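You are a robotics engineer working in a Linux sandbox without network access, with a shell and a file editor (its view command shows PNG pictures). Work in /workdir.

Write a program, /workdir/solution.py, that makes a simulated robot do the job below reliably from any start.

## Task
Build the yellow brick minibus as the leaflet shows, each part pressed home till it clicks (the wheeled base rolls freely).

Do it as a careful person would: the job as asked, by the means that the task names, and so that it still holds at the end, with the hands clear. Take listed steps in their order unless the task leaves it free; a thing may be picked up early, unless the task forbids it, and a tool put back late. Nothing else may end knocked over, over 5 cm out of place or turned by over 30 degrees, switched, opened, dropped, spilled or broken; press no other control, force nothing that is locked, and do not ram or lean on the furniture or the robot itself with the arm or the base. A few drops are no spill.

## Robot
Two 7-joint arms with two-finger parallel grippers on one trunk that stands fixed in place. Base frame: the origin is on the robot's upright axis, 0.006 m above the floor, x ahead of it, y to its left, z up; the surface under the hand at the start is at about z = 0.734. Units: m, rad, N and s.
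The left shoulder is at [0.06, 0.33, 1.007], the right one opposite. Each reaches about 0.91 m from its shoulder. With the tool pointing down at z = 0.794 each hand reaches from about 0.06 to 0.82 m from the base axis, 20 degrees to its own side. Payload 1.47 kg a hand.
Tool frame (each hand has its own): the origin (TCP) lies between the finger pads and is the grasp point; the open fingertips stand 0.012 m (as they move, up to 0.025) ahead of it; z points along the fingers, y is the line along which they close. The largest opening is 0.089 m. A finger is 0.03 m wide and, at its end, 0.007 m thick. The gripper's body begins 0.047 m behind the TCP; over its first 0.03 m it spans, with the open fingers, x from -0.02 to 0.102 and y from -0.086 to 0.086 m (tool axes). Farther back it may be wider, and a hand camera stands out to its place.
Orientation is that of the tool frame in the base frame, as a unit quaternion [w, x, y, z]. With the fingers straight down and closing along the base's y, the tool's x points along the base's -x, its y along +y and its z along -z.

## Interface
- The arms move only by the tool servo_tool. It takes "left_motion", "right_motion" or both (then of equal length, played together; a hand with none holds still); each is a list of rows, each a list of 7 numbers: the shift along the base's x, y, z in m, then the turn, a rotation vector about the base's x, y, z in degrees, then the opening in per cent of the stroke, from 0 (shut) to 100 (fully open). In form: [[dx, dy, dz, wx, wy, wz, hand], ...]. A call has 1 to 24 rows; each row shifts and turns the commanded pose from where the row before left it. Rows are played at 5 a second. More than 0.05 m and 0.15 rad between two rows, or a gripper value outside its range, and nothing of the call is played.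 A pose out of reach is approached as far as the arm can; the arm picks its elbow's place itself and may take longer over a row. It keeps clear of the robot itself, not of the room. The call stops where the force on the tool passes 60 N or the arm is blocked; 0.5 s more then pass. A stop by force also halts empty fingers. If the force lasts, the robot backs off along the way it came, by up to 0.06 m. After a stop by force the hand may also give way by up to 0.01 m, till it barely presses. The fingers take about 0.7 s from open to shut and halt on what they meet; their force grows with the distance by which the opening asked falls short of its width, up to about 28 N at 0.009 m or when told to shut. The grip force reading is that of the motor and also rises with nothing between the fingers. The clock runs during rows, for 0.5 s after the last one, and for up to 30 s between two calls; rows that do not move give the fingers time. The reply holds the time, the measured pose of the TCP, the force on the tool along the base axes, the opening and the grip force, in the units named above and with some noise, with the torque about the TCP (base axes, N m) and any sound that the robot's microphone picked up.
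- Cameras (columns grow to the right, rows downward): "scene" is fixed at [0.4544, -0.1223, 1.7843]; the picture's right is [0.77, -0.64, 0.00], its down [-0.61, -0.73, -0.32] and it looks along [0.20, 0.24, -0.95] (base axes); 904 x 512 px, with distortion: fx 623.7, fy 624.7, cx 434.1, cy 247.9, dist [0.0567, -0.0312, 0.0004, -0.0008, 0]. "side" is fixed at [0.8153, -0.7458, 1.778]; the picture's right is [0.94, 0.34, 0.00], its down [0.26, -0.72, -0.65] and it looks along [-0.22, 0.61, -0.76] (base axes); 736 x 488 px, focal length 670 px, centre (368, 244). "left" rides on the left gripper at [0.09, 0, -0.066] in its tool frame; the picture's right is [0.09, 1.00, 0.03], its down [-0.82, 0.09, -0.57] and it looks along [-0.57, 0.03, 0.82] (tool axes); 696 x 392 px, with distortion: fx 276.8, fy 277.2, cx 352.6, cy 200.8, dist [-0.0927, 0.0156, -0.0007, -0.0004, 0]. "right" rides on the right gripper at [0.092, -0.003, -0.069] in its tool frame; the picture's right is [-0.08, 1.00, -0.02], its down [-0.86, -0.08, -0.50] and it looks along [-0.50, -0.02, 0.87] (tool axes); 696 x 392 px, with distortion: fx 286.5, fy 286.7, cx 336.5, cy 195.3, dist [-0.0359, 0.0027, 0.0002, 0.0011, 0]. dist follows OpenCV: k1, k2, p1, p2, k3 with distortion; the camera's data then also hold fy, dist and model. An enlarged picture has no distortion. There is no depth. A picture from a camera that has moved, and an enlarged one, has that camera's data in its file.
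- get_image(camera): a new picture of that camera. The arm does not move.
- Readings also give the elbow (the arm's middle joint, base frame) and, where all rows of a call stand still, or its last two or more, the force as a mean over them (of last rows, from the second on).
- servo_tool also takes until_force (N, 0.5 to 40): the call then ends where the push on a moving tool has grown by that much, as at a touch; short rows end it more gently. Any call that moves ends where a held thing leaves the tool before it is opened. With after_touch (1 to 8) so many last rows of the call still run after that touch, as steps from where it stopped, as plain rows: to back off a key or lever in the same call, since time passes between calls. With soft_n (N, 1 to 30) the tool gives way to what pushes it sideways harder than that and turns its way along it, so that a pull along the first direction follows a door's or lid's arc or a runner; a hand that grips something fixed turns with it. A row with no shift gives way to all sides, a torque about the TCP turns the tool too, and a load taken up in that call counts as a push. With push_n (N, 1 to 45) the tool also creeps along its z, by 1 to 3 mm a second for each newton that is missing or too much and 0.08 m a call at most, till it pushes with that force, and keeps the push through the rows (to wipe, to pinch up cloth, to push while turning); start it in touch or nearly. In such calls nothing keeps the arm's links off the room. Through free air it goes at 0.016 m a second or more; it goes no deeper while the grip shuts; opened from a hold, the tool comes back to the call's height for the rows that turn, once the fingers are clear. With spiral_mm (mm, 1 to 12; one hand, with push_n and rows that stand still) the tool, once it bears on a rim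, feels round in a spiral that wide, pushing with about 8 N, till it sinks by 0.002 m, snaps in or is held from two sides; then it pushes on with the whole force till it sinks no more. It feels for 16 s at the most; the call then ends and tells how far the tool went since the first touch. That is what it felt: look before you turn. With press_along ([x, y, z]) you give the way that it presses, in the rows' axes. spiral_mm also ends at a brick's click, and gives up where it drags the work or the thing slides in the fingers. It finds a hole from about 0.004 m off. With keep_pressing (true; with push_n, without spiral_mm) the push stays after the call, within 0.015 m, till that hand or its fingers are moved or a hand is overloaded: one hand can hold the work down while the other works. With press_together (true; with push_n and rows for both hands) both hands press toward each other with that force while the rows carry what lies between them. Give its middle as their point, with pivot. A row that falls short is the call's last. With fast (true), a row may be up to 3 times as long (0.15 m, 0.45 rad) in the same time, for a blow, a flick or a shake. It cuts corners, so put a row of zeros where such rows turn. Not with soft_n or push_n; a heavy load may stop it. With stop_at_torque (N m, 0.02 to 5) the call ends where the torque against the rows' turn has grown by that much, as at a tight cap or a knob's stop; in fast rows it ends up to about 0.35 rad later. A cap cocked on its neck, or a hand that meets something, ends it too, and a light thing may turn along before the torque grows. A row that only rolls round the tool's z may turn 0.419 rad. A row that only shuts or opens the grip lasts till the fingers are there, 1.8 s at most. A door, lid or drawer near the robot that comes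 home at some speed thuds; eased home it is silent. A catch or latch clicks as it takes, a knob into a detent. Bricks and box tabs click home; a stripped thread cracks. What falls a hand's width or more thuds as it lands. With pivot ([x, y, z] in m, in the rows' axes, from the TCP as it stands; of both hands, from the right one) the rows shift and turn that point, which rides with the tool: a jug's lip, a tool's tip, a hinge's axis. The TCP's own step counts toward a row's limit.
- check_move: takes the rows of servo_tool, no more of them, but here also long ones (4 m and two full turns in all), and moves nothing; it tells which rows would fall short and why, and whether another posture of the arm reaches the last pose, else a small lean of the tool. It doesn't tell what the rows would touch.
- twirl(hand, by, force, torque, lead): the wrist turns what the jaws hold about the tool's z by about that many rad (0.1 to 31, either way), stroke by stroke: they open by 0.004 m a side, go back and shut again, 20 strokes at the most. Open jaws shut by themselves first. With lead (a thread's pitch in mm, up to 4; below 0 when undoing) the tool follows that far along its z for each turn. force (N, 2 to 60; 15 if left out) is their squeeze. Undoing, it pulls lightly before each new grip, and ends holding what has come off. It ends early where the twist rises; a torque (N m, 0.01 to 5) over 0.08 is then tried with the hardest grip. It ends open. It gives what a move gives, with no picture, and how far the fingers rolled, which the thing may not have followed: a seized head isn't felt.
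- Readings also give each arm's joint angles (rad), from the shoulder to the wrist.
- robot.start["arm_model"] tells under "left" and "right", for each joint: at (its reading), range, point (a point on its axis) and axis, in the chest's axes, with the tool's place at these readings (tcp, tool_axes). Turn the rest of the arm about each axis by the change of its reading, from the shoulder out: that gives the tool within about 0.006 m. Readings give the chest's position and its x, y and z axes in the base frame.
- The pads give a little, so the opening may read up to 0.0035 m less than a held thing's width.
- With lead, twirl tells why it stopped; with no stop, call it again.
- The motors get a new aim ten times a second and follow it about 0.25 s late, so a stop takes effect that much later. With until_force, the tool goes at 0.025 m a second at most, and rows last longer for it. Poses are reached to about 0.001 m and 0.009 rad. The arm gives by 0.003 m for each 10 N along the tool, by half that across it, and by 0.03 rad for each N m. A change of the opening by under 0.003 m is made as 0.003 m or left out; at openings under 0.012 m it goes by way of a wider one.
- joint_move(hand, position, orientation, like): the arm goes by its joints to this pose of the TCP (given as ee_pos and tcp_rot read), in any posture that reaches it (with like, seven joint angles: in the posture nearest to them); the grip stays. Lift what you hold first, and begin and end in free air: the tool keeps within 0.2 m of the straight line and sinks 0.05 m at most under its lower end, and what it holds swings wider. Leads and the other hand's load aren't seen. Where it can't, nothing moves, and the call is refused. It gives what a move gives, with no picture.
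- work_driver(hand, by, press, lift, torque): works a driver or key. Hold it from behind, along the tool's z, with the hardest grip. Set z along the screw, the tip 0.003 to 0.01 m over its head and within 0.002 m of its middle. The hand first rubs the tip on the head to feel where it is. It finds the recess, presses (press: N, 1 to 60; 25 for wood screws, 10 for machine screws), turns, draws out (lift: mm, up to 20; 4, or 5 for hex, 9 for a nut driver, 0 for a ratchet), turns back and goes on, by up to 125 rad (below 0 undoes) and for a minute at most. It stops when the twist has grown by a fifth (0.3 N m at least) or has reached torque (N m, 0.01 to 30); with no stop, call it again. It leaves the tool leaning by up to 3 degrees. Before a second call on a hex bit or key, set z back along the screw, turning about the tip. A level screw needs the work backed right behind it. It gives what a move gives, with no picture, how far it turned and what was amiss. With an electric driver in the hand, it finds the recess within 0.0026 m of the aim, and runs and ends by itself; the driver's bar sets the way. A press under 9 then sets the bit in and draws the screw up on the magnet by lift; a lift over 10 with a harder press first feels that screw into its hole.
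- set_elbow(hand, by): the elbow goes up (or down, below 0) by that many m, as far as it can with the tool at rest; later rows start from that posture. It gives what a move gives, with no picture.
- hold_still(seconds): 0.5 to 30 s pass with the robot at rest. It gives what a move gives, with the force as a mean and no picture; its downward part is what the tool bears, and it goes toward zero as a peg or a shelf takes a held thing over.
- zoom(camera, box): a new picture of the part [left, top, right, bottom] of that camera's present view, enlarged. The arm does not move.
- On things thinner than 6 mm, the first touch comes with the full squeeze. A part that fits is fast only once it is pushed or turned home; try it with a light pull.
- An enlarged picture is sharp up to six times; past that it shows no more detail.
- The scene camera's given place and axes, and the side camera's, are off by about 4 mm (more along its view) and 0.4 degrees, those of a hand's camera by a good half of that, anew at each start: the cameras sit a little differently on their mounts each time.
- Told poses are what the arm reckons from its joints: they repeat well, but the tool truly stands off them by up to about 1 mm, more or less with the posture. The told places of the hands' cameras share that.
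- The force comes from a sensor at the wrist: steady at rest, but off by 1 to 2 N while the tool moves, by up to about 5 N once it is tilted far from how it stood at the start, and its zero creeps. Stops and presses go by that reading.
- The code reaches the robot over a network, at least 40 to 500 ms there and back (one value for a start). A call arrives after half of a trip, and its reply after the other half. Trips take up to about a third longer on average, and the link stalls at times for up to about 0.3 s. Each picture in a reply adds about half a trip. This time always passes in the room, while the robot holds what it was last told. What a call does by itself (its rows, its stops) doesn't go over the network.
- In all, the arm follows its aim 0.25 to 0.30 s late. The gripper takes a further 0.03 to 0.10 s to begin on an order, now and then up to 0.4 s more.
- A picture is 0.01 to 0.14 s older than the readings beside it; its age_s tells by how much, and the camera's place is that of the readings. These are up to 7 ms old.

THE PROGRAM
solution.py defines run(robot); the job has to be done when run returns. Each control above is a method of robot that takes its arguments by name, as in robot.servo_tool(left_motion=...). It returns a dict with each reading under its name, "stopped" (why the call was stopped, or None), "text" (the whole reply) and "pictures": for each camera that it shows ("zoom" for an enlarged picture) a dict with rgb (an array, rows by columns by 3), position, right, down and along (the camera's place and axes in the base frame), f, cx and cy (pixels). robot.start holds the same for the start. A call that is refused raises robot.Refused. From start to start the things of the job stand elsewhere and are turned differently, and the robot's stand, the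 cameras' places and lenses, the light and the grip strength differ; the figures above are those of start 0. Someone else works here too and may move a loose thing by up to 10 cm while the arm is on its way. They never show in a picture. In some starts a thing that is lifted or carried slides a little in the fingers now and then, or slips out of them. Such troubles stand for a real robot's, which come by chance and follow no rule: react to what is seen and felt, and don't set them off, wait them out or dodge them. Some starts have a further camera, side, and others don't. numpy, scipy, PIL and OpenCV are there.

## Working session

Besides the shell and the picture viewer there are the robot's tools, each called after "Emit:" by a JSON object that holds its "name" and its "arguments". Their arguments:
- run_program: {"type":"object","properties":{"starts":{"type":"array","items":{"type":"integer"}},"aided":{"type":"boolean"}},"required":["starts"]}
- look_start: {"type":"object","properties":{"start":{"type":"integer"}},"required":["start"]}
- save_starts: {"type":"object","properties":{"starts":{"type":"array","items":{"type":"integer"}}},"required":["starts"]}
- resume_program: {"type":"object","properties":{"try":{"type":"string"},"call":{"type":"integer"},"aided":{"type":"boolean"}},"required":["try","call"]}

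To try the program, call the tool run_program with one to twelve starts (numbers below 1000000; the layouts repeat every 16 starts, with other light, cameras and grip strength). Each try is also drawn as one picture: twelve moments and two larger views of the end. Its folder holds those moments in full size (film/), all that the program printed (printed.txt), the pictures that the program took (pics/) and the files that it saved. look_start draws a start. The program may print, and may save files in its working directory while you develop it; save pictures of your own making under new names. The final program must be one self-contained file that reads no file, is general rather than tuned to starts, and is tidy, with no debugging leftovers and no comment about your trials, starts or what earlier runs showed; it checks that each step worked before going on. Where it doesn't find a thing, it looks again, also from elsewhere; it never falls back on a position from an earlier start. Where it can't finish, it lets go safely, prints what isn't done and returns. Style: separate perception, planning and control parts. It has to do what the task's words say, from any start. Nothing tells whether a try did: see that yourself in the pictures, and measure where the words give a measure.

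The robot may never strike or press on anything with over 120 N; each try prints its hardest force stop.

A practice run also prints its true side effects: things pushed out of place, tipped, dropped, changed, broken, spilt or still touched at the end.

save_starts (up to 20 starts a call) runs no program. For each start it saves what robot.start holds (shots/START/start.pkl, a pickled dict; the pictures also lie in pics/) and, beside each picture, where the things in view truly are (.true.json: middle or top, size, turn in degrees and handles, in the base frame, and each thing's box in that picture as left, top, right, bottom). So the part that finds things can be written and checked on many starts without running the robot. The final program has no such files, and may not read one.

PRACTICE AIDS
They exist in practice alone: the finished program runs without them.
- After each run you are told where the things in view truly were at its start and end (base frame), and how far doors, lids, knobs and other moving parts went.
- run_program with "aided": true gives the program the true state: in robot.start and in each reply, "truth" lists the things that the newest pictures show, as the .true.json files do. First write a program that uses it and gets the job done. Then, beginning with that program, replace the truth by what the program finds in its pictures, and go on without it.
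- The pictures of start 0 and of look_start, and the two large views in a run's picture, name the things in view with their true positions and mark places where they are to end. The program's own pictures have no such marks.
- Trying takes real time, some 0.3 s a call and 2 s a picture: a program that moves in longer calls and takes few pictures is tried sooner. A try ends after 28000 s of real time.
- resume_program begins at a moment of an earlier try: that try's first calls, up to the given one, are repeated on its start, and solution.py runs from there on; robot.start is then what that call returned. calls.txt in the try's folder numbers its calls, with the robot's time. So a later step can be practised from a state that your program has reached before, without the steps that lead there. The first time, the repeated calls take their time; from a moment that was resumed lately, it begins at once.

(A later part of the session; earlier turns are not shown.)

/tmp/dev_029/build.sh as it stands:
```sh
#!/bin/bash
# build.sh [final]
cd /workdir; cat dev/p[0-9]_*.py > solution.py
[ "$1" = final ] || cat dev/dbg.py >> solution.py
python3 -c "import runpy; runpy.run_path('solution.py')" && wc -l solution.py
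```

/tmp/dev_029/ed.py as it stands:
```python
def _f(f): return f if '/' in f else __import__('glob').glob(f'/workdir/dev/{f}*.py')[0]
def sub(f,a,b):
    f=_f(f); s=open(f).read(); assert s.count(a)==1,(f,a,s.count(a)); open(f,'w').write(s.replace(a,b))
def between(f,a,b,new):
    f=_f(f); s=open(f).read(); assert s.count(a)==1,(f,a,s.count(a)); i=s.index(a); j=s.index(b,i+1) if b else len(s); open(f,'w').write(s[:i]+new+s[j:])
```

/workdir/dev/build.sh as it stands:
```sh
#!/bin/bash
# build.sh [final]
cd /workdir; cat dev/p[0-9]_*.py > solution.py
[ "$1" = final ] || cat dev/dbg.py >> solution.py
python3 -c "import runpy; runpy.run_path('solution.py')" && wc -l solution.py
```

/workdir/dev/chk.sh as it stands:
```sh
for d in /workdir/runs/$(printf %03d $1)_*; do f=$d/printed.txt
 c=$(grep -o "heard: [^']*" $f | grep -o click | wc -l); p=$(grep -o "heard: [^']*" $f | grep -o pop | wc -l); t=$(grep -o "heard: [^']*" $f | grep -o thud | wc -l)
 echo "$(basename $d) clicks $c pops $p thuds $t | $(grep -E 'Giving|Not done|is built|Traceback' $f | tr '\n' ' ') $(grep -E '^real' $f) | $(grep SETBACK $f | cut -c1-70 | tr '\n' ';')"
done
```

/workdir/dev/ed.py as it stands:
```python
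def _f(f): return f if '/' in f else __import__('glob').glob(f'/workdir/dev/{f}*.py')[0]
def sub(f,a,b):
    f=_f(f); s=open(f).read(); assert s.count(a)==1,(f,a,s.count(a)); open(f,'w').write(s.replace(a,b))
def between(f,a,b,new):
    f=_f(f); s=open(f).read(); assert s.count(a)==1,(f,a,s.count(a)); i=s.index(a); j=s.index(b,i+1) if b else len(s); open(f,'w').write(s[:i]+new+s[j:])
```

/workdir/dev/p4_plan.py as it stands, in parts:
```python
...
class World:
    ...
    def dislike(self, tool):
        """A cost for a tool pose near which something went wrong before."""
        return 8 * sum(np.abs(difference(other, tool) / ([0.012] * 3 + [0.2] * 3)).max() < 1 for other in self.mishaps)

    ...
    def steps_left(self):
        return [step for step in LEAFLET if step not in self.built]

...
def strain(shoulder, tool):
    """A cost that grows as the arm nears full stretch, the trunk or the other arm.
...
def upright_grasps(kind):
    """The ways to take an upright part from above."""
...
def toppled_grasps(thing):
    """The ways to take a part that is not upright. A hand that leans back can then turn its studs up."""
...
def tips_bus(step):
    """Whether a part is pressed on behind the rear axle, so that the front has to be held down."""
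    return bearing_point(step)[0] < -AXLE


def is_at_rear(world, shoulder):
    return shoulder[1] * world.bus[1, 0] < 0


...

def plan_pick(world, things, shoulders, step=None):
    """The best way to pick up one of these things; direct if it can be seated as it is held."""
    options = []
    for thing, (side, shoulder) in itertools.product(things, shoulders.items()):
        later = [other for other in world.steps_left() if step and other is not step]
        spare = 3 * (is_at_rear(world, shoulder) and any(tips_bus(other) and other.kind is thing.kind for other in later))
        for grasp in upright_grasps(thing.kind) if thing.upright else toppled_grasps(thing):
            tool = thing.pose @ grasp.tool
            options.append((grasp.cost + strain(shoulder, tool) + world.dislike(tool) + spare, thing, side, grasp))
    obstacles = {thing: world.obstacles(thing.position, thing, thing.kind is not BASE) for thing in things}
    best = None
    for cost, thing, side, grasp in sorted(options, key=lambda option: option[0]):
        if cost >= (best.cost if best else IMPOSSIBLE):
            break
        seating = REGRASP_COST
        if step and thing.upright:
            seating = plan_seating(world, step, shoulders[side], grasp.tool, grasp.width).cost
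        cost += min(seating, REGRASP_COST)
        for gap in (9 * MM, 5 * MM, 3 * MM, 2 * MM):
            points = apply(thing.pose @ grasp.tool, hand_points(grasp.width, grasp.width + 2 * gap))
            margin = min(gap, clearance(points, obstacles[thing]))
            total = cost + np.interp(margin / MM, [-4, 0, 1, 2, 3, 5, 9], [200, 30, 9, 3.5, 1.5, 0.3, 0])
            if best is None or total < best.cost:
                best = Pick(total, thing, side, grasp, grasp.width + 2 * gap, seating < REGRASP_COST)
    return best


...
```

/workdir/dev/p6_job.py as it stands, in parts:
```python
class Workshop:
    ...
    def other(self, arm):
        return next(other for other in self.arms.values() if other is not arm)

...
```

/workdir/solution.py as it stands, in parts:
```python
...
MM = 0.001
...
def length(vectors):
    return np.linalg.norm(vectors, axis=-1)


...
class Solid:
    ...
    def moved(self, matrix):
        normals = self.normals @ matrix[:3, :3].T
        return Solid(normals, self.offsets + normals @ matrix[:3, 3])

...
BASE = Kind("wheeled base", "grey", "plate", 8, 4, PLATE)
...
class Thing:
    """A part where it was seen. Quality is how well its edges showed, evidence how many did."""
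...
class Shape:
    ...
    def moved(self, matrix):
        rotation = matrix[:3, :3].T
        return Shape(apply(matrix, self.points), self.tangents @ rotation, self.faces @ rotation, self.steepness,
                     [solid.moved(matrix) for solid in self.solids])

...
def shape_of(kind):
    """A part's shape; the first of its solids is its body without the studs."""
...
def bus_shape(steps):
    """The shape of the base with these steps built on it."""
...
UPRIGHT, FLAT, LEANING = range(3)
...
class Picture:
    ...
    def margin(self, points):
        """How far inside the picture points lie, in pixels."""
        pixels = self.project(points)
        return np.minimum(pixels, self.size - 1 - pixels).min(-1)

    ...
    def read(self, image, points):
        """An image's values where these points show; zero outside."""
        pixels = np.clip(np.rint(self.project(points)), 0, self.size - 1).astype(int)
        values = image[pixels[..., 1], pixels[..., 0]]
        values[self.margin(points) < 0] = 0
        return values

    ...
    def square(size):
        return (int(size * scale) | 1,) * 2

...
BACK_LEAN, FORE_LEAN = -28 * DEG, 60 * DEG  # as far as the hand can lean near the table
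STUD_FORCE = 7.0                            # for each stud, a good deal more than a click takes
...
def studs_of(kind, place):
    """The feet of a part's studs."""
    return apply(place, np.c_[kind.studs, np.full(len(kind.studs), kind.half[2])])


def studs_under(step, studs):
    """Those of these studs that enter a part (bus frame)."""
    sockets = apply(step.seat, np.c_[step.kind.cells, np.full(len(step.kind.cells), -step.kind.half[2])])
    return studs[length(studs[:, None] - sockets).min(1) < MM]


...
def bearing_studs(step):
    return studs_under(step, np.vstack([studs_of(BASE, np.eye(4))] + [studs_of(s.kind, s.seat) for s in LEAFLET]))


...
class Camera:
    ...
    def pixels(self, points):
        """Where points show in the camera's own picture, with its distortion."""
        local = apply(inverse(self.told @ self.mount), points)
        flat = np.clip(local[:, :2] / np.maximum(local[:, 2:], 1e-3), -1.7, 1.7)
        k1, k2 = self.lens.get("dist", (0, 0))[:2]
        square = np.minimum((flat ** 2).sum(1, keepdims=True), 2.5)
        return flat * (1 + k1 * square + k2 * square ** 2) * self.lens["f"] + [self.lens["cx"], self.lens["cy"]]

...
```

```bash
cd /workdir && cat dev/p6_job.py
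```

```text
class Workshop:
    """Both arms and the cameras, with what is known of the table: moves about, looks and handles parts."""

    def __init__(self, robot):
        self.link = Link(robot)
        self.world = World()
        self.scene = Camera(self.link, "scene")
        self.arms = {side: Arm(self.link, side) for side in ("left", "right")}
        self.shoulders = {side: arm.shoulder for side, arm in self.arms.items()}
        self.helper = None

    # ---- getting about

    def other(self, arm):
        return next(other for other in self.arms.values() if other is not arm)

    def travel(self, arm, goal, below=0.025, stride=0.04):
        """Goes to a pose over everything on the way; `below` is how far hand or load hang under the TCP."""
        if not self.helper:
            self.park(self.other(arm))
        start = arm.tool
        breadth = 0.16 + 0.2 * max(length(start[:2, 2]), length(goal[:2, 2])) ** 2
        safe = self.world.skyline(start[:3, 3], goal[:3, 3], breadth) + below + 0.012
        for stop in plan_climb(arm.shoulder, start, safe) + plan_climb(arm.shoulder, goal, safe)[::-1] + [goal]:
            blocked = arm.move(stop, stride)
            if not blocked and not arm.is_at(stop):
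                arm.move(raised(arm.tool, 0.06), stride)
                arm.swing(raised(stop, max(0.0, safe - stop[2, 3]) + 0.06), arm.reading("joint angles"))
                arm.move(stop, stride)
            if not arm.is_at(stop):
                raise Setback(f"the {arm.side} arm stopped on its way")

    def park(self, arm):
        if not arm.parked:
            lift = self.world.table + 0.22 - arm.tool[2, 3]
            if lift > 0:
                arm.move(raised(arm.tool, lift))
            arm.park()

    def view(self, point, distance, angle, sides=("left", "right")):
        """Brings a hand's camera to where it looks at a point; gives its arm."""
        _, side, goal = plan_view(self.world, {side: self.shoulders[side] for side in sides}, point, distance, angle)
        self.arms[side].opening = STROKE
        self.travel(self.arms[side], goal)
        return self.arms[side]

    # ---- looking

    def calibrate(self, arm):
        """Finds how the hand's camera sits on its bracket, from several views of the base."""
        world = self.world
        sightings, arm.opening = [], STROKE
        for angle, lean, height in ((0, 0, 0.09), (0, 20, 0.09), (-75, 0, 0.07), (-30, -15, 0.1), (20, -20, 0.09),
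                                    (75, 0, 0.07)):
            goal = hand_down(arm.shoulder, world.bus[:3, 3] + height * Z, angle * DEG, lean * DEG)
            goal[:2, 3] -= 0.08 * goal[:2, 2]
            self.travel(arm, goal)
            picture = arm.look_at(apply(world.bus, 1.25 * shape_of(BASE).points))
            place, quality = track_bus(picture, (), world.bus, arm.screens, depth=6 * MM)
            if quality > CLEAR_MATCH:
                sightings.append((picture.told, inverse(picture.pose) @ place))
        if len(sightings) < 4:
            raise Setback("the base was lost from view")
        mount, bus, misfit = solve_mount(sightings)
        if misfit > 3:
            raise Setback("the views of the base disagree")
        arm.camera.mount, world.bus = mount, levelled(bus)
        world.table = bus[2, 3] + PLATE / 2 - DECK

    def align_scene(self):
        """Shifts the scene camera so that it sees the base where the hands' cameras do."""
        bus, scene = self.world.bus, self.scene
        for arm in self.arms.values():
            self.park(arm)
        seen, quality = follow_bus(scene.look_at(around(bus[:3, 3], 0.12)), (), bus)
        shift = bus[:3, 3] - seen[:3, 3]
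        if quality > FAIR_MATCH and length(shift) < 0.03:
            scene.mount = inverse(scene.told) @ pose(shift) @ scene.told @ scene.mount

    def survey(self, thoroughly=False):
        """Maps the table and finds the bus and the parts with the scene camera."""
        world = self.world
        for arm in self.arms.values():
            self.park(arm)
        overview = self.scene.shoot()
        world.trays = TableMap(overview, world.table + 0.75 * TRAY_RIM).trays()
        low, high = world.extent()
        pictures = self.scene.cover(grid(*map(np.linspace, low, high), [world.table]))
        floor, bus, quality = world.floor(low, high), None, 0.0
        if world.bus is not None:
            bus, quality = follow_bus(max(pictures, key=lambda p: p.margin(world.bus[:3, 3])), world.built, world.bus)
        if quality < CLEAR_MATCH:
            bus, quality = max((bus, quality), find_bus(pictures, world.built, floor), key=lambda result: result[1])
        if quality < FAINT_MATCH:
            raise Setback("the bus is nowhere to be seen")
        if not world.built and world.bus is not None and bus[:3, 0] @ world.bus[:3, 0] < 0:
            bus = bus @ BASE.likenesses[1]
        world.bus, world.loose, world.glimpses = levelled(bus), [], []
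        table_map = TableMap(overview, world.table)
        world.bare, world.room = table_map.bare_places(world.trays, world.bus[:3, 3])
        world.leaflet = table_map.leaflet(world.trays, world.bus[:3, 3])
        world.note_missing(detect(pictures, world.missing(), floor, known=world.known()), FAIR_MATCH)
        for lie in (FLAT, LEANING) if thoroughly else (FLAT,):
            if world.missing():
                rest = [picture.without(world.shapes()) for picture in pictures]
                world.note_missing(detect(rest, world.missing(), world.landing(floor, lie), lie=lie))

    def spot(self, arm, picture, kinds, middle, radius, known, lie):
        """The parts of these kinds that a hand's picture shows whole, round a point."""
        floor = self.world.floor(middle[:2] - radius - 0.02, middle[:2] + radius + 0.02)
        return [thing for thing in detect([picture], kinds, floor, arm.screens, known, lie)
                if np.abs(thing.position - middle)[:2].max() < radius and (picture.margin(thing.points) > 0).mean() > 0.95]

    def close_look(self, arm, thing):
        """Looks at a thing and its neighbours with the hand's camera; gives the thing as seen now."""
        world = self.world
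        picture = arm.look_at(around(thing.position, 0.085))
        if thing.kind is BASE:
            bus, quality = track_bus(picture, (), thing.pose, arm.screens, 2.0, 15 * MM)
            if quality < FAIR_MATCH:
                raise Setback("the base is not where it was")
            world.bus, world.table = levelled(bus), bus[2, 3] + PLATE / 2 - DECK
            return Thing(BASE, world.bus)
        world.loose.remove(thing)
        seen = track_either_way(picture, thing, arm.screens + bodies(world.built, world.bus))
        for lie, radius in ((FLAT, 0.15), (LEANING, 0.02)):
            if seen.quality < (CLEAR_MATCH if seen.upright else SURE_MATCH):
                middle = seen.position if seen.quality > FAIR_MATCH else thing.position
                picture = arm.look_at(around(middle, max(radius, 0.085)))
                found = self.spot(arm, picture, [thing.kind], middle, radius, world.known(), lie)
                seen = max([seen] + [other for other in found if world.is_on_table(other.position)],
                           key=lambda other: other.quality + 0.05 * (other is seen))
        if seen.quality < FAIR_MATCH:
            raise Setback(f"the {thing.kind.name} is not where it was")
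        seen.pose = levelled(seen.pose)
        kinds = dict.fromkeys(step.kind for step in world.steps_left())
        world.note([seen] + self.spot(arm, picture, kinds, seen.position, 0.085, [Thing(BASE, world.bus), seen], UPRIGHT))
        return seen

    def search(self, near, angle):
        """Looks with the hands' cameras for the parts that the scene camera does not show."""
        world = self.world
        for place in plan_search(world, near):
            if world.missing() and plan_view(world, self.shoulders, place, 0.26, angle)[0] < 10:
                arm = self.view(place, 0.26, angle)
                picture = arm.look_at(around(place, 0.13))
                world.note_missing(self.spot(arm, picture, world.missing(), place, 0.13, world.known(), FLAT))
        world.trust_glimpses()

    def see_bus(self, picture, screens, slack=1.0):
        bus, quality = follow_bus(picture, self.world.built, self.world.bus, screens, slack)
        if quality < (FAINT_MATCH if length(bus[:3, 3] - self.world.bus[:3, 3]) < 3 * MM else FAIR_MATCH):
            raise Setback("the bus is not where it was")
        self.world.bus = bus

    # ---- handling

    @contextmanager
    def trying(self, tool):
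        """Notes a tool pose if it leads to a setback, so that the next plan is another one."""
        try:
            yield
        except Setback:
            self.world.mishaps.append(tool)
            raise

    def approach(self, things, step):
        """Brings a hand over one of these things and settles, from close by, how to take it."""
        looked = []
        for _ in range(6):
            pick = plan_pick(self.world, things, self.shoulders, step)
            if pick is None:
                break
            arm, hover = self.arms[pick.side], raised(pick.tool, 0.07)
            change = difference(arm.tool, hover)
            near = length(change[:3]) < 0.025 and length(change[3:]) < 20 * DEG
            if looked[-1:] == [arm] and (near or looked.count(arm) > 1):
                return pick
            arm.opening = STROKE
            with self.trying(pick.tool):
                self.travel(arm, hover)
                things = [self.close_look(arm, pick.thing)]
            looked.append(arm)
        raise Setback(f"there is no way to take the {things[0].kind.name}")

    def take(self, pick):
        """Shuts the fingers on a thing; gives the arm that holds it."""
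        arm = self.arms[pick.side]
        if not arm.is_at(raised(pick.tool, 0.07)):
            self.travel(arm, raised(pick.tool, 0.07))
        arm.opening = pick.opening
        arm.move(raised(pick.tool, 0.05), 0.008)
        if not arm.feel(raised(pick.tool, 5 * MM), 5, 5 * MM):
            arm.feel(pick.tool, 5, 2.5 * MM)
        if length(arm.tool[:3, 3] - pick.tool[:3, 3]) < 3 * MM:
            arm.grip(0)
            if abs(arm.width - pick.grasp.width) < 4 * MM:
                self.world.loose = [thing for thing in self.world.loose if thing is not pick.thing]
                arm.load = Thing(pick.thing.kind, inverse(arm.tool) @ pick.thing.pose)
                return arm
            arm.grip(pick.opening)
        self.world.mishaps.append(pick.tool)
        arm.move(raised(arm.tool, 0.06), 0.02)
        raise Setback(f"the fingers did not get hold of the {pick.thing.kind.name}")

    def carry(self, arm, place):
        """Brings the hand's load to a pose."""
        goal = place @ inverse(arm.load.pose)
        below = [tool[2, 3] - part[2, 3] + underside(arm.load.kind, part)
                 for tool, part in ((arm.tool, arm.tool @ arm.load.pose), (goal, place))]
        self.travel(arm, goal, max(0.025, *below), 0.03)

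    def put_down(self, arm, place):
        """Carries the hand's load to a pose on the table and lets go of it; gives where it stands."""
        hold = inverse(arm.load.pose)
        with self.trying(place @ hold):
            self.carry(arm, raised(place, 0.05))
            touched = arm.feel(raised(place, 0.012) @ hold, 5, 5 * MM) or arm.feel(raised(place, -0.012) @ hold)
            if not touched and arm.tool[2, 3] > (place @ hold)[2, 3]:
                raise Setback(f"the {arm.side} arm does not reach down to the table")
        place = levelled(arm.tool @ arm.load.pose)
        arm.let_go(0.01)
        return place

    def reclaim(self, arm):
        """Shuts the fingers again on their last load if it clings to one of them."""
        part, arm.last_load = arm.last_load, None
        if clings(arm.look_at(around(arm.tool[:3, 3], 0.05)), part, arm.tool, arm.width, arm.screens):
            arm.load = part
            arm.grip(0)

    def set_aside(self, arm, step=None):
        """Puts the hand's load down: a part where it can be taken anew, the base where it is built on."""
        world, kind = self.world, arm.load.kind
        if kind is BASE:
            world.bus = self.put_down(arm, plan_work_pose(world, self.shoulders, arm.side, arm.load))
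        else:
            place = plan_staging(world, self.shoulders, arm.side, arm.tool, arm.load, step)
            world.loose.append(Thing(kind, self.put_down(arm, place)))

    def fetch(self, step):
        """Clears the bus and takes a part so that it can be set on; gives the arm that holds it."""
        world = self.world
        for stray in world.in_the_way():
            if stray.kind is not step.kind and stray in world.loose:
                self.set_aside(self.take(self.approach([stray], None)))
        things = [thing for thing in world.in_the_way() or world.loose if thing.kind is step.kind]
        if not things:
            raise Setback(f"no {step.kind.name} is to be seen")
        for _ in range(6):
            pick = self.approach(things, step)
            arm = self.take(pick)
            if pick.direct:
                return arm
            self.set_aside(arm, step)
            things = world.loose[-1:]
        raise Setback(f"there is no good hold of the {step.kind.name}")
```

```bash
cd /workdir/dev && grep -n "IMPOSSIBLE =\|REGRASP_COST =" p*.py && cat > /tmp/e1.py <<'E'
from ed import *
sub('p4','''def plan_pick(world, things, shoulders, step=None):
    """The best way to pick up one of these things; direct if it can be seated as it is held."""
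    options = []
    for thing, (side, shoulder) in itertools.product(things, shoulders.items()):
        later = [other for other in world.steps_left() if step and other is not step]
        spare = 3 * (is_at_rear(world, shoulder) and any(tips_bus(other) and other.kind is thing.kind for other in later))
        for grasp in upright_grasps(thing.kind) if thing.upright else toppled_grasps(thing):
            tool = thing.pose @ grasp.tool
            options.append((grasp.cost + strain(shoulder, tool) + world.dislike(tool) + spare, thing, side, grasp))
''','''def plan_pick(world, things, shoulders, step=None, looked=()):
    """The best way to pick up one of these things; direct if it can be seated as it is held.

    `looked` names the hands that have looked at it, in turn: the more looks, the dearer is a change of hands.
    """
    tipping = [other.kind for other in world.steps_left() if step and other is not step and tips_bus(other)]
    options = []
    for thing, (side, shoulder) in itertools.product(things, shoulders.items()):
        toll = 3 * (is_at_rear(world, shoulder) and any(kind is thing.kind for kind in tipping))
        if looked and side != looked[-1]:
            toll += 3 * (len(looked) - 1)
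        for grasp in upright_grasps(thing.kind) if thing.upright else toppled_grasps(thing):
            tool = thing.pose @ grasp.tool
            options.append((grasp.cost + strain(shoulder, tool) + world.dislike(tool) + toll, thing, side, grasp))
''')
sub('p6','pick = plan_pick(self.world, things, self.shoulders, step)','pick = plan_pick(self.world, things, self.shoulders, step, looked)')
sub('p6','if looked[-1:] == [arm] and (near or looked.count(arm) > 1):','if looked[-1:] == [arm.side] and (near or looked.count(arm.side) > 1):')
sub('p6','looked.append(arm)','looked.append(arm.side)')
E
PYTHONPATH=. python3 /tmp/e1.py; grep -n "plan_pick" dbg.py; awk 'length>120{print FILENAME":"FNR": "$0}' p[1-7]*.py
```

```text
p4_plan.py:13:IMPOSSIBLE = 1000.0
p4_plan.py:14:REGRASP_COST = 8.0
52:_wrap(None, 'plan_pick', lambda r, *a, **k: _S.get('mute') or _p('  pick', r and f'{r.side} cost {r.cost:.1f} direct {r.direct} w {r.grasp.width*1000:.0f} open {r.opening*1000:.0f} at {_ps(r.thing.pose)} grasp {_ps(r.grasp.tool)}'))
p1_model.py:266:         return Shape(self.points[chosen], self.tangents[chosen], self.faces[chosen], self.steepness[chosen], self.solids)
p1_model.py:300:     return [point for out, along in ((one_half, other_half), (other_half, one_half)) for side in (middle + out, middle - out)
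p1_model.py:376:     return list({max(tuple(np.round(way[2] @ like[:3, :3], 3)) for like in kind.likenesses): way for way in turns}.values())
p2_see.py:208:     groups = [group for way in spokes(8)[:, :2] for group in ((pixels - pixels.mean(0)) @ way > 0, np.abs(ways @ way) > 0.7)]
p2_see.py:241:     filled = cv2.morphologyEx(picture.mask(kind.colour).astype(np.float32), cv2.MORPH_CLOSE, np.ones(square(0.8 * kind.height)))
p2_see.py:298:                       sweep(picture, sample, turn(np.outer(angles, Z)) @ resting, centres[picture.read(likely, centres)])]
p3_table.py:88:     return track(picture, bus_shape(steps), guess, shifts @ guess[:3, :3].T, turns, doubt, screens, PITCH * (slack >= 1))
p4_plan.py:99:         return [bus_shape(self.built).moved(self.bus)] + [shape_of(thing.kind).moved(thing.pose) for thing in self.loose]
p4_plan.py:295:     return [step for step in steps if not any(len(studs_under(other, studs_of(step.kind, step.seat))) for other in steps)]
p4_plan.py:350:         cost = (np.interp(margin / MM, [0, 0.6, 1.4, 3], [IMPOSSIBLE, 5, 0.5, 0]) + np.interp(lever / MM, [2, 6, 14, 25], [0, 4, 6, 12])
p4_plan.py:356:         options.append(Seating(cost, seat, min(STUD_FORCE * len(bearing_studs(step)), 31 / np.hypot(1, lever / (8 * MM)))))
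p4_plan.py:456:     parts = [tool @ pose(rotation=turn(Y * (lean - lean_of(tool)))) @ load.pose for lean in np.linspace(BACK_LEAN, FORE_LEAN, 89)]
p4_plan.py:466:         cost = strain(shoulder, hand) + world.dislike(hand) + np.interp(margin, [0, 0.02], [50, 0]) + length(spot - tool[:2, 3])
p5_ctl.py:68:         return [self.shoot(middle - tile / 2, middle + tile / 2) for middle in np.clip(middles, tile / 2, self.size - tile / 2)]
p5_ctl.py:197:             self.play([self.stroke(np.clip(0.6 * MM * missing, 1.5 * MM, 4 * MM)) + np.clip(0.7 * error, -limit, limit)])
p6_job.py:112:                 if np.abs(thing.position - middle)[:2].max() < radius and (picture.margin(thing.points) > 0).mean() > 0.95]
p6_job.py:137:         world.note([seen] + self.spot(arm, picture, kinds, seen.position, 0.085, [Thing(BASE, world.bus), seen], UPRIGHT))
```

```bash
cd /workdir && cat dev/p7_job.py
```

```text
# ======================================================================================
# The job
# ======================================================================================

ATTEMPTS = 7
NUDGES = 0.6 * MM * np.array([0 * X, 0 * X, 0 * X, X, Y, -X, -Y, 0 * X])
CAUGHT = 3.6 * MM       # over its seat: a part that stands lower has the studs in its mouth
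FLUSH = 1.8 * MM


class Builder(Workshop):
    """Goes through the leaflet."""

    def __init__(self, robot):
        super().__init__(robot)
        self.prepared = False
        self.unheard = 0

    # ---- one step

    def brace(self, arm):
        """Holds the front of the bus down with shut fingers."""
        world = self.world
        self.helper, arm.opening = arm, 0
        self.travel(arm, raised(plan_brace(world, arm.shoulder), 0.025))
        self.see_bus(arm.look_at(apply(world.bus, 1.1 * bus_shape(world.built).points)), arm.screens)
        goal = plan_brace(world, arm.shoulder)
        arm.move(raised(goal, 8 * MM), 0.01)
        if not arm.feel(raised(goal, -6 * MM)) or abs(arm.tool[2, 3] - goal[2, 3]) > 5 * MM:
            raise Setback("the fingers did not come to rest on the bus")
        arm.play([arm.stroke(2.5 * MM)] * 2)

    def end_brace(self):
        helper, self.helper = self.helper, None
        if helper:
            helper.relax()
            helper.move(raised(helper.tool, 0.03), 0.01)
            self.park(helper)

    def sight(self, arm, step, slack=0.3):
        """Measures the held part and the bus in one picture; gives the part's offset from its seat."""
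        world, tool = self.world, arm.tool
        guess, seat = tool @ arm.load.pose, world.bus @ step.seat
        points = shape_of(step.kind).points
        picture = arm.look_at(np.vstack([apply(guess, 1.3 * points), apply(seat, 1.3 * points),
                                         around(seat[:3, 3] - step.kind.half[2] * Z, 0.03 + 0.03 * slack, 0.005)]))
        part, quality = follow_held(picture, step.kind, guess, tool, arm.screens + bodies(world.built, world.bus))
        if quality < FAINT_MATCH:
            raise Setback(f"the {step.kind.name} does not show in the hand")
        arm.load.pose = inverse(tool) @ part
        self.see_bus(picture, arm.screens + [solid.moved(part) for solid in bulk_of(step.kind)], slack)
        return seat_offset(step, world.bus, part)

    def set_on(self, arm, step):
        """Sets the held part on so that the studs enter it, and presses it as hard as the hold allows.

        A part that stays on top of the studs is lifted and aimed anew: rubbing it would only roll the base.
        """
        world, clicks = self.world, self.link.clicks + 1

        def seating():
            plan = plan_seating(world, step, arm.shoulder, inverse(arm.load.pose), round(arm.width, 3), 0.7 * MM)
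            if plan.cost > 3 * REGRASP_COST:
                raise Setback(f"the {step.kind.name} sits badly in the fingers")
            return plan

        def goal(shift):
            return world.bus @ pose(shift) @ seat @ inverse(arm.load.pose)

        seat, sidestep = seating().seat, plan_sidestep(step, world.built)
        foot = (world.bus @ seat)[2, 3] - step.kind.half[2]
        clear = max(0.0, world.skyline(world.bus[:3, 3], world.bus[:3, 3]) - foot) + 0.015
        self.carry(arm, world.bus @ pose(sidestep + clear * Z) @ seat)
        if tips_bus(step):
            self.brace(self.other(arm))
        if length(self.sight(arm, step, 1.0)[:2] - sidestep[:2]) > 1.5 * MM:
            seating()
            arm.move(goal(sidestep + (clear - 4 * MM) * Z))
        if arm.feel(goal(sidestep + (STUD_HEIGHT + 5 * MM) * Z), 4, 5 * MM):
            raise Setback(f"the {step.kind.name} met something on its way down")
        for number, nudge in enumerate(NUDGES):
            force = seating().force
            arm.move(goal(nudge + (STUD_HEIGHT + 3 * MM) * Z))
            bus_came_along = self.sight(arm, step)[2] < CAUGHT
            arm.alight(goal(nudge + (CAUGHT - 0.4 * MM - 4 * MM * bus_came_along) * Z))
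            *aside, height = self.sight(arm, step)[:3]
            misfit = length(aside) + 1.5 * max(0.0, height - CAUGHT + 0.1 * MM)
            if misfit < (0.75 + 0.25 * number) * MM or height < CAUGHT - 0.6 * MM or bus_came_along:
                part = arm.tool @ arm.load.pose
                arm.press(apply(world.bus, np.minimum(bearing_point(step), [AXLE - 4 * MM, 1, 1])), force, clicks)
                arm.load.pose = inverse(arm.tool) @ part
                deep_enough = FLUSH if force > 0.8 * STUD_FORCE * len(bearing_studs(step)) else CAUGHT
                if self.link.clicks >= clicks or min(height, self.sight(arm, step)[2]) < deep_enough:
                    arm.let_go(RELEASE_GAP)
                    return
            else:
                arm.relax()
        arm.move(goal(sidestep + clear * Z), 5 * MM)
        raise Setback(f"the {step.kind.name} does not find its studs")

    def inspect(self, arm, steps):
        """Looks at the bus with the hand as it stands; gives what shows at the seats of these steps."""
        world = self.world
        new = tuple(step for step in steps if step not in world.built)
        if arm.opening < STROKE:
            arm.grip(STROKE)
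        picture = arm.look_at(apply(world.bus, 1.1 * bus_shape(world.built + new).points))
        self.see_bus(picture, arm.screens + bodies(new, raised(world.bus, STUD_HEIGHT)))
        return [track_seated(picture, step, world.built, world.bus, arm.screens) for step in steps]

    def press_home(self, arm, step, spot):
        """Presses with the shut fingers on a spot of a part that stands on its studs, till it clicks."""
        world, clicks = self.world, self.link.clicks + 1
        arm.grip(0)
        if tips_bus(step) and not self.helper:
            self.travel(arm, raised(plan_thumb(world, step, spot, arm.shoulder), 0.03))
            self.brace(self.other(arm))
        goal = plan_thumb(world, step, spot, arm.shoulder)
        self.travel(arm, raised(goal, 0.012))
        if arm.feel(raised(goal, -4 * MM)):
            arm.press(apply(arm.tool @ inverse(goal) @ world.bus, spot), 14 + 5 * len(bearing_studs(step)), clicks)
        arm.move(raised(arm.tool, 0.04), 0.015)

    def finish(self, arm, step):
        """Presses a part that was set on unless it has clicked and sits flush; one beside its studs counts as loose."""
        world = self.world
        for presses, spot in enumerate([None] + thumb_spots(step)):
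            if presses:
                self.press_home(arm, step, spot)
            part, = self.inspect(arm, [step])
            if part.quality < FAINT_MATCH:
                raise Setback(f"the {step.kind.name} is not on its studs")
            *aside, height = seat_offset(step, world.bus, part.pose)[:3]
            gripped = height < CAUGHT - 0.4 * MM and length(aside) < 5 * MM
            if gripped and height < FLUSH and (presses or self.link.clicks > len(world.built)):
                world.built += (step,)
                return
            if not gripped and length(aside) > 1.2 * MM:
                break
        if gripped:
            raise Setback(f"the {step.kind.name} sticks on its studs")
        world.loose.append(part)

    def view_step(self, step, angle=0.0):
        """Brings a hand that can press on this step's part over the bus; gives its arm."""
        sides = [side for side in self.arms if is_at_rear(self.world, self.shoulders[side]) or not tips_bus(step)]
        return self.view(apply(self.world.bus, step.seat[2, 3] * Z), 0.2, angle, sides)

    def build_next(self):
        """Does the leaflet's next step; its part may stand on its studs already."""
        world = self.world
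        step = world.steps_left()[0]
        for thing in world.in_the_way():
            if thing.kind is step.kind and length(seat_offset(step, world.bus, thing.pose)[:3]) < 5 * MM:
                world.loose.remove(thing)
                self.finish(self.view_step(step), step)
                self.end_brace()
        for _ in range(3):
            if step not in world.built:
                arm = self.fetch(step)
                self.set_on(arm, step)
                self.finish(arm, step)
                self.end_brace()
        if step not in world.built:
            raise Setback(f"the {step.kind.name} does not go home")
        print(f"The {step.title} is on.")

    def make_fast(self):
        """Presses on the uppermost parts, spot by spot, while a click is missing or was undone by a pop."""
        world = self.world
        for step in reversed(uppermost(world.built)):
            for spot in thumb_spots(step):
                if self.link.clicks < len(world.built):
                    arm = self.view_step(step)
                    if self.inspect(arm, [step])[0].quality < FAINT_MATCH:
                        raise Setback(f"the {step.title} has come off")
                    self.press_home(arm, step, spot)
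                    self.end_brace()
        self.unheard += len(world.built) - self.link.clicks
        self.link.clicks = len(world.built)

    def check_bus(self):
        """Looks the bus over from two sides: for a part that stands on its studs, and for one that has come off."""
        world = self.world
        steps = uppermost(world.built) + world.steps_left()[:1]
        parts = {}
        for angle in (-45 * DEG, 45 * DEG):
            for step, part in zip(steps, self.inspect(self.view_step(steps[-1], angle), steps)):
                if step not in parts or part.quality > parts[step].quality:
                    parts[step] = Thing(step.kind, inverse(world.bus) @ part.pose, part.quality)
        standing = [step for step in world.steps_left()[:1] if parts[step].quality > CLEAR_MATCH]
        for step in uppermost(world.built + tuple(standing)):
            part = parts[step]
            gap = length(seat_offset(step, np.eye(4), part.pose)[:3]) if part.quality > FAINT_MATCH else np.inf
            unexplained = self.link.clicks < len(world.built) or not world.steps_left()
            if step in world.built and gap > FLUSH and unexplained:
                world.built = tuple(other for other in world.built if other is not step)
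                self.link.clicks = min(self.link.clicks, len(world.built))
            if step not in world.built and part.quality > FAIR_MATCH:
                world.note([Thing(step.kind, world.bus @ part.pose)])

    # ---- the whole

    def free_hands(self):
        """Leaves a held part on its studs or else puts it down, and takes both hands off the bus."""
        world = self.world
        for arm, step in itertools.product(self.arms.values(), world.steps_left()[:1]):
            if arm.load and length(seat_offset(step, world.bus, arm.tool @ arm.load.pose)[:3]) < 6 * MM:
                arm.let_go(RELEASE_GAP)
        self.end_brace()
        for arm in self.arms.values():
            if arm.last_load and not arm.load and arm.width > PITCH:
                self.reclaim(arm)
            if arm.load:
                self.set_aside(arm, next((step for step in world.steps_left()[:1] if step.kind is arm.load.kind), None))

    def regroup(self, attempt):
        """Frees the hands and looks at everything anew, each time from another side."""
        near = min((arm.tool[:3, 3] for arm in self.arms.values()), key=lambda place: place[2])
        self.free_hands()
        self.survey(thoroughly=self.prepared)
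        if self.prepared:
            self.check_bus()
            self.search(near, (0, 70, -70)[(attempt - 1) % 3] * DEG)

    def persist(self, task, *arguments):
        """Does a task, regrouping after each setback, be it in the room or in making sense of a picture."""
        for attempt in range(ATTEMPTS):
            try:
                if attempt:
                    self.regroup(attempt)
                return task(*arguments)
            except Exception as setback:
                print(f"Setback: {setback}.")
        raise Setback("too many setbacks in a row")

    def place_base(self):
        self.set_aside(self.take(self.approach([Thing(BASE, self.world.bus)], None)))

    def choose_rear(self):
        """The bare base has two like ends; the rear is the one beside the arm that fetches the rear window."""
        world = self.world
        kind = next(step.kind for step in LEAFLET if tips_bus(step))
        pick = None if world.built else plan_pick(world, [t for t in world.loose if t.kind is kind], self.shoulders)
        if pick and not is_at_rear(world, self.shoulders[pick.side]):
            world.bus = world.bus @ BASE.likenesses[1]

    def advance(self):
        """Builds the next step; with the last one on, looks the bus over."""
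        if not self.world.in_the_way():
            self.make_fast()
        if self.world.steps_left():
            self.build_next()
        if not self.world.steps_left():
            self.make_fast()
            self.check_bus()

    def work(self):
        self.persist(self.survey)
        self.persist(self.place_base)
        for arm in sorted(self.arms.values(), key=lambda arm: arm.parked):
            self.persist(self.calibrate, arm)
        self.persist(self.align_scene)
        self.persist(self.survey)
        self.persist(self.choose_rear)
        self.prepared = True
        for _ in range(2 * len(LEAFLET)):
            if self.world.steps_left():
                self.persist(self.advance)

    def withdraw(self):
        """Lets go of what is held and takes the hands clear."""
        for task in [self.free_hands] + [partial(self.park, arm) for arm in self.arms.values()]:
            try:
                task()
            except Exception as setback:
                print(f"Setback: {setback}.")


def run(robot):
    builder = Builder(robot)
    try:
        builder.work()
    except Setback as setback:
        print(f"Giving up: {setback}.")
    builder.withdraw()
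    left = [step.title for step in builder.world.steps_left()]
    if builder.unheard > 0:
        left.append(f"the click of {builder.unheard} of the parts that are on")
    print(f"Not done: {', '.join(left)}." if left else "The minibus is built.")
```

```bash
cd /workdir && bash dev/build.sh final && cp solution.py /tmp/before.py && cd dev && cat > /tmp/e2.py <<'E'
from ed import *
def brk(f, at, indent):
    # break the line before `at`
    sub(f, ' '+at, '\n'+' '*indent+at)
sub('p1','self.faces[chosen], self.steepness[chosen], self.solids)','self.faces[chosen], self.steepness[chosen],\n'+' '*21+'self.solids)')
brk('p1','for side in (middle + out, middle - out)',12)
brk('p1','for way in turns}.values())',17)
brk('p2','for group in ((pixels - pixels.mean(0))',14)
brk('p2','np.ones(square(0.8 * kind.height)))',30)
brk('p2','centres[picture.read(likely, centres)])]',28)
brk('p3','PITCH * (slack >= 1))',17)
sub('p4','''        return [bus_shape(self.built).moved(self.bus)] + [shape_of(thing.kind).moved(thing.pose) for thing in self.loose]''',
'''        return ([bus_shape(self.built).moved(self.bus)]
                + [shape_of(thing.kind).moved(thing.pose) for thing in self.loose])''')
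brk('p4','if not any(len(studs_under(other, studs_of(step.kind, step.seat))) for other in steps)]',12)
brk('p4','+ np.interp(lever / MM, [2, 6, 14, 25], [0, 4, 6, 12])',16)
brk('p4','min(STUD_FORCE * len(bearing_studs(step)), 31 /',31)
brk('p4','for lean in np.linspace(BACK_LEAN, FORE_LEAN, 89)]',13)
sub('p4','cost = strain(shoulder, hand) + world.dislike(hand) + np.interp(margin, [0, 0.02], [50, 0]) + length(spot - tool[:2, 3])',
 'cost = (strain(shoulder, hand) + world.dislike(hand) + np.interp(margin, [0, 0.02], [50, 0])\n                + length(spot - tool[:2, 3]))')
brk('p5','for middle in np.clip(middles, tile / 2, self.size - tile / 2)]',16)
brk('p5','+ np.clip(0.7 * error, -limit, limit)])',23)
brk('p6','and (picture.margin(thing.points) > 0).mean() > 0.95]',16)
brk('p6','[Thing(BASE, world.bus), seen], UPRIGHT))',38)
E
PYTHONPATH=. python3 /tmp/e2.py; cd .. && bash dev/build.sh final && python3 -c "
import ast
print(ast.dump(ast.parse(open('solution.py').read()))==ast.dump(ast.parse(open('/tmp/before.py').read())))"; awk 'length>120' solution.py | wc -l; diff /tmp/before.py solution.py | grep '^>' ; bash dev/build.sh
```

```text
2145 solution.py
2162 solution.py
True
0
>         return Shape(self.points[chosen], self.tangents[chosen], self.faces[chosen], self.steepness[chosen],
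>                      self.solids)
>     return [point for out, along in ((one_half, other_half), (other_half, one_half))
>             for side in (middle + out, middle - out)
>     return list({max(tuple(np.round(way[2] @ like[:3, :3], 3)) for like in kind.likenesses): way
>                  for way in turns}.values())
>     groups = [group for way in spokes(8)[:, :2]
>               for group in ((pixels - pixels.mean(0)) @ way > 0, np.abs(ways @ way) > 0.7)]
>     filled = cv2.morphologyEx(picture.mask(kind.colour).astype(np.float32), cv2.MORPH_CLOSE,
>                               np.ones(square(0.8 * kind.height)))
>                       sweep(picture, sample, turn(np.outer(angles, Z)) @ resting,
>                             centres[picture.read(likely, centres)])]
>     return track(picture, bus_shape(steps), guess, shifts @ guess[:3, :3].T, turns, doubt, screens,
>                  PITCH * (slack >= 1))
>         return ([bus_shape(self.built).moved(self.bus)]
>                 + [shape_of(thing.kind).moved(thing.pose) for thing in self.loose])
>     return [step for step in steps
>             if not any(len(studs_under(other, studs_of(step.kind, step.seat))) for other in steps)]
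>         cost = (np.interp(margin / MM, [0, 0.6, 1.4, 3], [IMPOSSIBLE, 5, 0.5, 0])
>                 + np.interp(lever / MM, [2, 6, 14, 25], [0, 4, 6, 12])
>         options.append(Seating(cost, seat,
>                                min(STUD_FORCE * len(bearing_studs(step)), 31 / np.hypot(1, lever / (8 * MM)))))
>     parts = [tool @ pose(rotation=turn(Y * (lean - lean_of(tool)))) @ load.pose
>              for lean in np.linspace(BACK_LEAN, FORE_LEAN, 89)]
>         cost = (strain(shoulder, hand) + world.dislike(hand) + np.interp(margin, [0, 0.02], [50, 0])
>                 + length(spot - tool[:2, 3]))
>         return [self.shoot(middle - tile / 2, middle + tile / 2)
>                 for middle in np.clip(middles, tile / 2, self.size - tile / 2)]
>             self.play([self.stroke(np.clip(0.6 * MM * missing, 1.5 * MM, 4 * MM))
>                        + np.clip(0.7 * error, -limit, limit)])
>                 if np.abs(thing.position - middle)[:2].max() < radius
>                 and (picture.margin(thing.points) > 0).mean() > 0.95]
>         world.note([seen] + self.spot(arm, picture, kinds, seen.position, 0.085,
>                                       [Thing(BASE, world.bus), seen], UPRIGHT))
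2255 solution.py
```

Emit:
{"name": "run_program", "arguments": {"starts": [112,128]}}

```text
start 112: the program ran to its end; ended at 741 s after 468 calls; force stops 0; side effects: none; picture: runs/039_start112/film.png
truly, at the start (base frame, m): dark grey wheeled base middle [0.63, 0.183, 0.752], turned -72.0 degrees; yellow two-by-four brick middle [0.804, -0.136, 0.75], turned -51.0 degrees; yellow two-by-four brick middle [0.557, 0.521, 0.75], turned -7.0 degrees; white two-by-four brick middle [0.665, 0.002, 0.75], turned 59.0 degrees; yellow two-by-four sloped brick middle [0.703, 0.508, 0.75], turned 50.0 degrees; blue one-by-four window frame middle [0.719, -0.115, 0.759], turned -135.0 degrees; blue one-by-two window frame middle [0.599, 0.005, 0.759], turned -158.0 degrees; blue one-by-two window frame middle [0.532, 0.389, 0.759], turned 0.0 degrees; blue one-by-four window frame middle [0.667, -0.113, 0.759], turned 86.0 degrees; yellow two-by-four brick middle [0.582, -0.094, 0.75], turned 96.0 degrees; white two-by-four brick middle [0.738, -0.209, 0.75], turned 171.0 degrees; yellow two-by-four brick middle [0.608, 0.367, 0.75], turned 176.0 degrees; orange round brick middle [0.542, 0.454, 0.75], turned 59.0 degrees; toy wheel middle [0.577, 0.218, 0.748], turned to 0.0 degrees (shut 0.0, open 360.0); toy wheel middle [0.653, 0.242, 0.748], turned to 0.0 degrees (shut 0.0, open 360.0); toy wheel middle [0.607, 0.124, 0.748], turned to 0.0 degrees (shut 0.0, open 360.0)
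truly, at the end (base frame, m): dark grey wheeled base middle [0.415, 0.007, 0.752], turned -88.0 degrees; yellow two-by-four brick middle [0.415, 0.023, 0.835], turned -178.0 degrees; yellow two-by-four brick middle [0.417, -0.041, 0.835], turned -177.0 degrees; white two-by-four brick middle [0.416, -0.009, 0.835], turned -178.0 degrees; yellow two-by-four sloped brick middle [0.414, 0.055, 0.778], turned 92.0 degrees; blue one-by-four window frame middle [0.415, 0.031, 0.807], turned 2.0 degrees; blue one-by-two window frame middle [0.44, -0.008, 0.806], turned -88.0 degrees; blue one-by-two window frame middle [0.392, -0.01, 0.807], turned -88.0 degrees; blue one-by-four window frame middle [0.418, -0.049, 0.807], turned 2.0 degrees; yellow two-by-four brick middle [0.401, -0.025, 0.778], turned 92.0 degrees; white two-by-four brick middle [0.415, 0.023, 0.778], turned -178.0 degrees; yellow two-by-four brick middle [0.433, -0.024, 0.778], turned 92.0 degrees; orange round brick middle [0.415, 0.023, 0.855], turned 2.0 degrees; right brick tray middle [0.65, 0.46, 0.742], turned -95.0 degrees
truly, parts that move: toy wheel turns from 0 (shut) to 360 (open) degrees: 0 at the start, 0 to 0 on the way, 0 at the end; toy wheel turns from 0 (shut) to 360 (open) degrees: 0 at the start, 0 to 0 on the way, 0 at the end; toy wheel turns from 0 (shut) to 360 (open) degrees: 0 at the start, 0 to 0 on the way, 0 at the end; toy wheel turns from 0 (shut) to 360 (open) degrees: 0 at the start, -19.7 to 0 on the way, -19.7 at the end; toy wheel turns from 0 (shut) to 360 (open) degrees: 0 at the start, 0 to 0 on the way, 0 at the end; toy wheel turns from 0 (shut) to 360 (open) degrees: -0.4 at the start, -0.4 to -0.4 on the way, -0.4 at the end; toy wheel turns from 0 (shut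) to 360 (open) degrees: -0.2 at the start, -0.2 to -0.2 on the way, -0.2 at the end; toy wheel turns from 0 (shut) to 360 (open) degrees: 0.2 at the start, 0.2 to 0.2 on the way, 0.2 at the end

start 128: the program ran to its end; ended at 667 s after 408 calls; force stops 0; side effects: none; picture: runs/039_start128/film.png
truly, at the start (base frame, m): dark grey wheeled base middle [0.63, 0.183, 0.752], turned -72.0 degrees; yellow two-by-four brick middle [0.804, -0.136, 0.75], turned -51.0 degrees; yellow two-by-four brick middle [0.557, 0.521, 0.75], turned -7.0 degrees; white two-by-four brick middle [0.665, 0.002, 0.75], turned 59.0 degrees; yellow two-by-four sloped brick middle [0.703, 0.508, 0.75], turned 50.0 degrees; blue one-by-four window frame middle [0.719, -0.115, 0.759], turned -135.0 degrees; blue one-by-two window frame middle [0.599, 0.005, 0.759], turned -158.0 degrees; blue one-by-two window frame middle [0.532, 0.389, 0.759], turned 0.0 degrees; blue one-by-four window frame middle [0.667, -0.113, 0.759], turned 86.0 degrees; yellow two-by-four brick middle [0.582, -0.094, 0.75], turned 96.0 degrees; white two-by-four brick middle [0.738, -0.209, 0.75], turned 171.0 degrees; yellow two-by-four brick middle [0.608, 0.367, 0.75], turned 176.0 degrees; orange round brick middle [0.542, 0.454, 0.75], turned 59.0 degrees; crayons middle [0.552, -0.644, 0.743], turned 2.0 degrees; toy wheel middle [0.577, 0.218, 0.748], turned to 0.0 degrees (shut 0.0, open 360.0); toy wheel middle [0.607, 0.124, 0.748], turned to 0.0 degrees (shut 0.0, open 360.0)
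truly, at the end (base frame, m): dark grey wheeled base middle [0.407, 0.004, 0.752], turned -89.0 degrees; yellow two-by-four brick middle [0.407, 0.02, 0.835], turned 1.0 degrees; yellow two-by-four brick middle [0.408, -0.044, 0.835], turned -179.0 degrees; white two-by-four brick middle [0.407, -0.012, 0.835], turned 1.0 degrees; yellow two-by-four sloped brick middle [0.407, 0.052, 0.778], turned 91.0 degrees; blue one-by-four window frame middle [0.407, 0.028, 0.807], turned 1.0 degrees; blue one-by-two window frame middle [0.431, -0.011, 0.807], turned -89.0 degrees; blue one-by-two window frame middle [0.383, -0.012, 0.806], turned -89.0 degrees; blue one-by-four window frame middle [0.408, -0.052, 0.807], turned 1.0 degrees; yellow two-by-four brick middle [0.392, -0.028, 0.778], turned 91.0 degrees; white two-by-four brick middle [0.407, 0.02, 0.778], turned -179.0 degrees; yellow two-by-four brick middle [0.424, -0.028, 0.778], turned 91.0 degrees; orange round brick middle [0.407, 0.02, 0.855], turned 1.0 degrees; right brick tray middle [0.65, 0.46, 0.742], turned -95.0 degrees
truly, parts that move: toy wheel turns from 0 (shut) to 360 (open) degrees: 0 at the start, 0 to 0 on the way, 0 at the end; toy wheel turns from 0 (shut) to 360 (open) degrees: 0 at the start, 0 to 0 on the way, 0 at the end; toy wheel turns from 0 (shut) to 360 (open) degrees: 0 at the start, -13.7 to 2.4 on the way, -11.4 at the end; toy wheel turns from 0 (shut) to 360 (open) degrees: 0 at the start, 0 to 0 on the way, 0 at the end; toy wheel turns from 0 (shut) to 360 (open) degrees: 0 at the start, 0 to 0 on the way, 0 at the end; toy wheel turns from 0 (shut) to 360 (open) degrees: -0.2 at the start, -0.2 to -0.2 on the way, -0.2 at the end; toy wheel turns from 0 (shut) to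 360 (open) degrees: 0.4 at the start, 0.4 to 0.4 on the way, 0.4 at the end; toy wheel turns from 0 (shut) to 360 (open) degrees: -0.1 at the start, -0.1 to -0.1 on the way, -0.1 at the end
```

```bash
cd /workdir && bash dev/build.sh final && bash dev/chk.sh 039; ls runs/039_start112; grep -h "  pick\|is on\.\|Setback" runs/039_start112/*.txt | cut -c1-110 | tail -32
```

```text
2162 solution.py
003_start0 clicks 0 pops 0 thuds 0 |   | 
calls.txt
film
film.png
log.pkl
pics
printed.txt
solution.py
The white floor brick is on.
170   262   pick left cost 3.8 direct True w 64 open 82 at [706.3 506.4 747.7] h-40.5 t0.0 grasp [ 0.   2.5 13
174   269   pick left cost 3.3 direct True w 64 open 82 at [702.9 508.4 747.4] h-40.3 t0.0 grasp [ 0.   2.5 13
The bonnet is on.
197   300   pick right cost 2.6 direct True w 64 open 82 at [ 666.7 -112.4  757.3] h85.5 t0.0 grasp [0.  0.  7
201   310   pick right cost 2.6 direct True w 64 open 82 at [ 667.1 -113.9  757.2] h85.8 t0.0 grasp [0.  0.  7
The rear window is on.
230   350   pick left cost 1.9 direct True w 32 open 42 at [600.2   3.1 757.3] h22.7 t0.0 grasp [-0.  -7.  12.
234   361   pick left cost 1.9 direct True w 32 open 42 at [599.5   5.8 756.3] h22.1 t0.0 grasp [-0.  -7.  12.
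The right side window is on.
253   387   pick left cost 2.0 direct True w 32 open 50 at [534.1 387.8 757.4] h-0.9 t0.0 grasp [ 0.   0.  27.
256   392   pick left cost 2.0 direct True w 32 open 50 at [531.4 389.1 756.7] h-0.6 t0.0 grasp [ 0.   0.  27.
The left side window is on.
284   426   pick right cost 3.0 direct True w 64 open 82 at [ 720.1 -116.2  758. ] h44.3 t0.0 grasp [ 0.   3.3
288   434   pick right cost 3.0 direct True w 64 open 82 at [ 719.7 -115.8  757.1] h45.1 t0.0 grasp [ 0.   3.3
The windscreen is on.
324   483   pick left cost 8.2 direct False w 32 open 50 at [560.5 520.1 747.7] h172.3 t0.0 grasp [ 0.   0.  1
328   491   pick left cost 8.2 direct False w 32 open 50 at [556.9 521.5 747.5] h172.6 t0.0 grasp [ 0.   0.  1
339   540   pick right cost 4.7 direct True w 64 open 82 at [424.6 176.4 743.6] h156.8 t0.0 grasp [ -0.  -14. 
344   552   pick right cost 4.6 direct True w 64 open 82 at [425.4 173.7 743.2] h156.9 t0.0 grasp [ -0.  -14. 
The rear roof brick is on.
374   597   pick left cost 9.5 direct True w 64 open 82 at [665.3   1.9 748. ] h59.2 t0.0 grasp [ 0.   3.3 26.
378   607   pick right cost 9.7 direct False w 32 open 50 at [665.6   2.8 747.3] h58.9 t0.0 grasp [-18.4   0. 
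383   620   pick right cost 8.5 direct True w 64 open 82 at [666.1   0.4 748.3] h59.2 t0.0 grasp [ 0.   0.8 26
385   625   pick right cost 7.9 direct True w 64 open 82 at [666.    0.8 748.4] h58.9 t0.0 grasp [ 0.   0.8 26
The white roof brick is on.
412   662   pick right cost 10.5 direct True w 64 open 82 at [ 804.7 -136.9  748.4] h128.7 t0.0 grasp [ 0.  12
415   667   pick right cost 10.6 direct True w 64 open 82 at [ 804.5 -137.6  748.1] h128.8 t0.0 grasp [ 0.  12
The front roof brick is on.
436   696   pick left cost 0.7 direct True w 32 open 50 at [541.5 454.  747.2] h58.6 t0.0 grasp [ 0.   0.  21.
440   704   pick left cost 0.7 direct True w 32 open 50 at [541.8 454.  747.2] h58.7 t0.0 grasp [ 0.   0.  21.
The roof light is on.dev/chk.sh: line 1: printf: 039: invalid octal number
```

```bash
cd /workdir && bash dev/chk.sh 39; grep -c "_wrap\|log.pkl" solution.py; md5sum solution.py
```

```text
039_start112 clicks 12 pops 0 thuds 0 | The minibus is built.  real 1199 cpu 111 | 
039_start128 clicks 12 pops 0 thuds 0 | The minibus is built.  real 1096 cpu 111 | 
0
24c1d84ef4579a51aebe7ca6a1f930eb  solution.py
```

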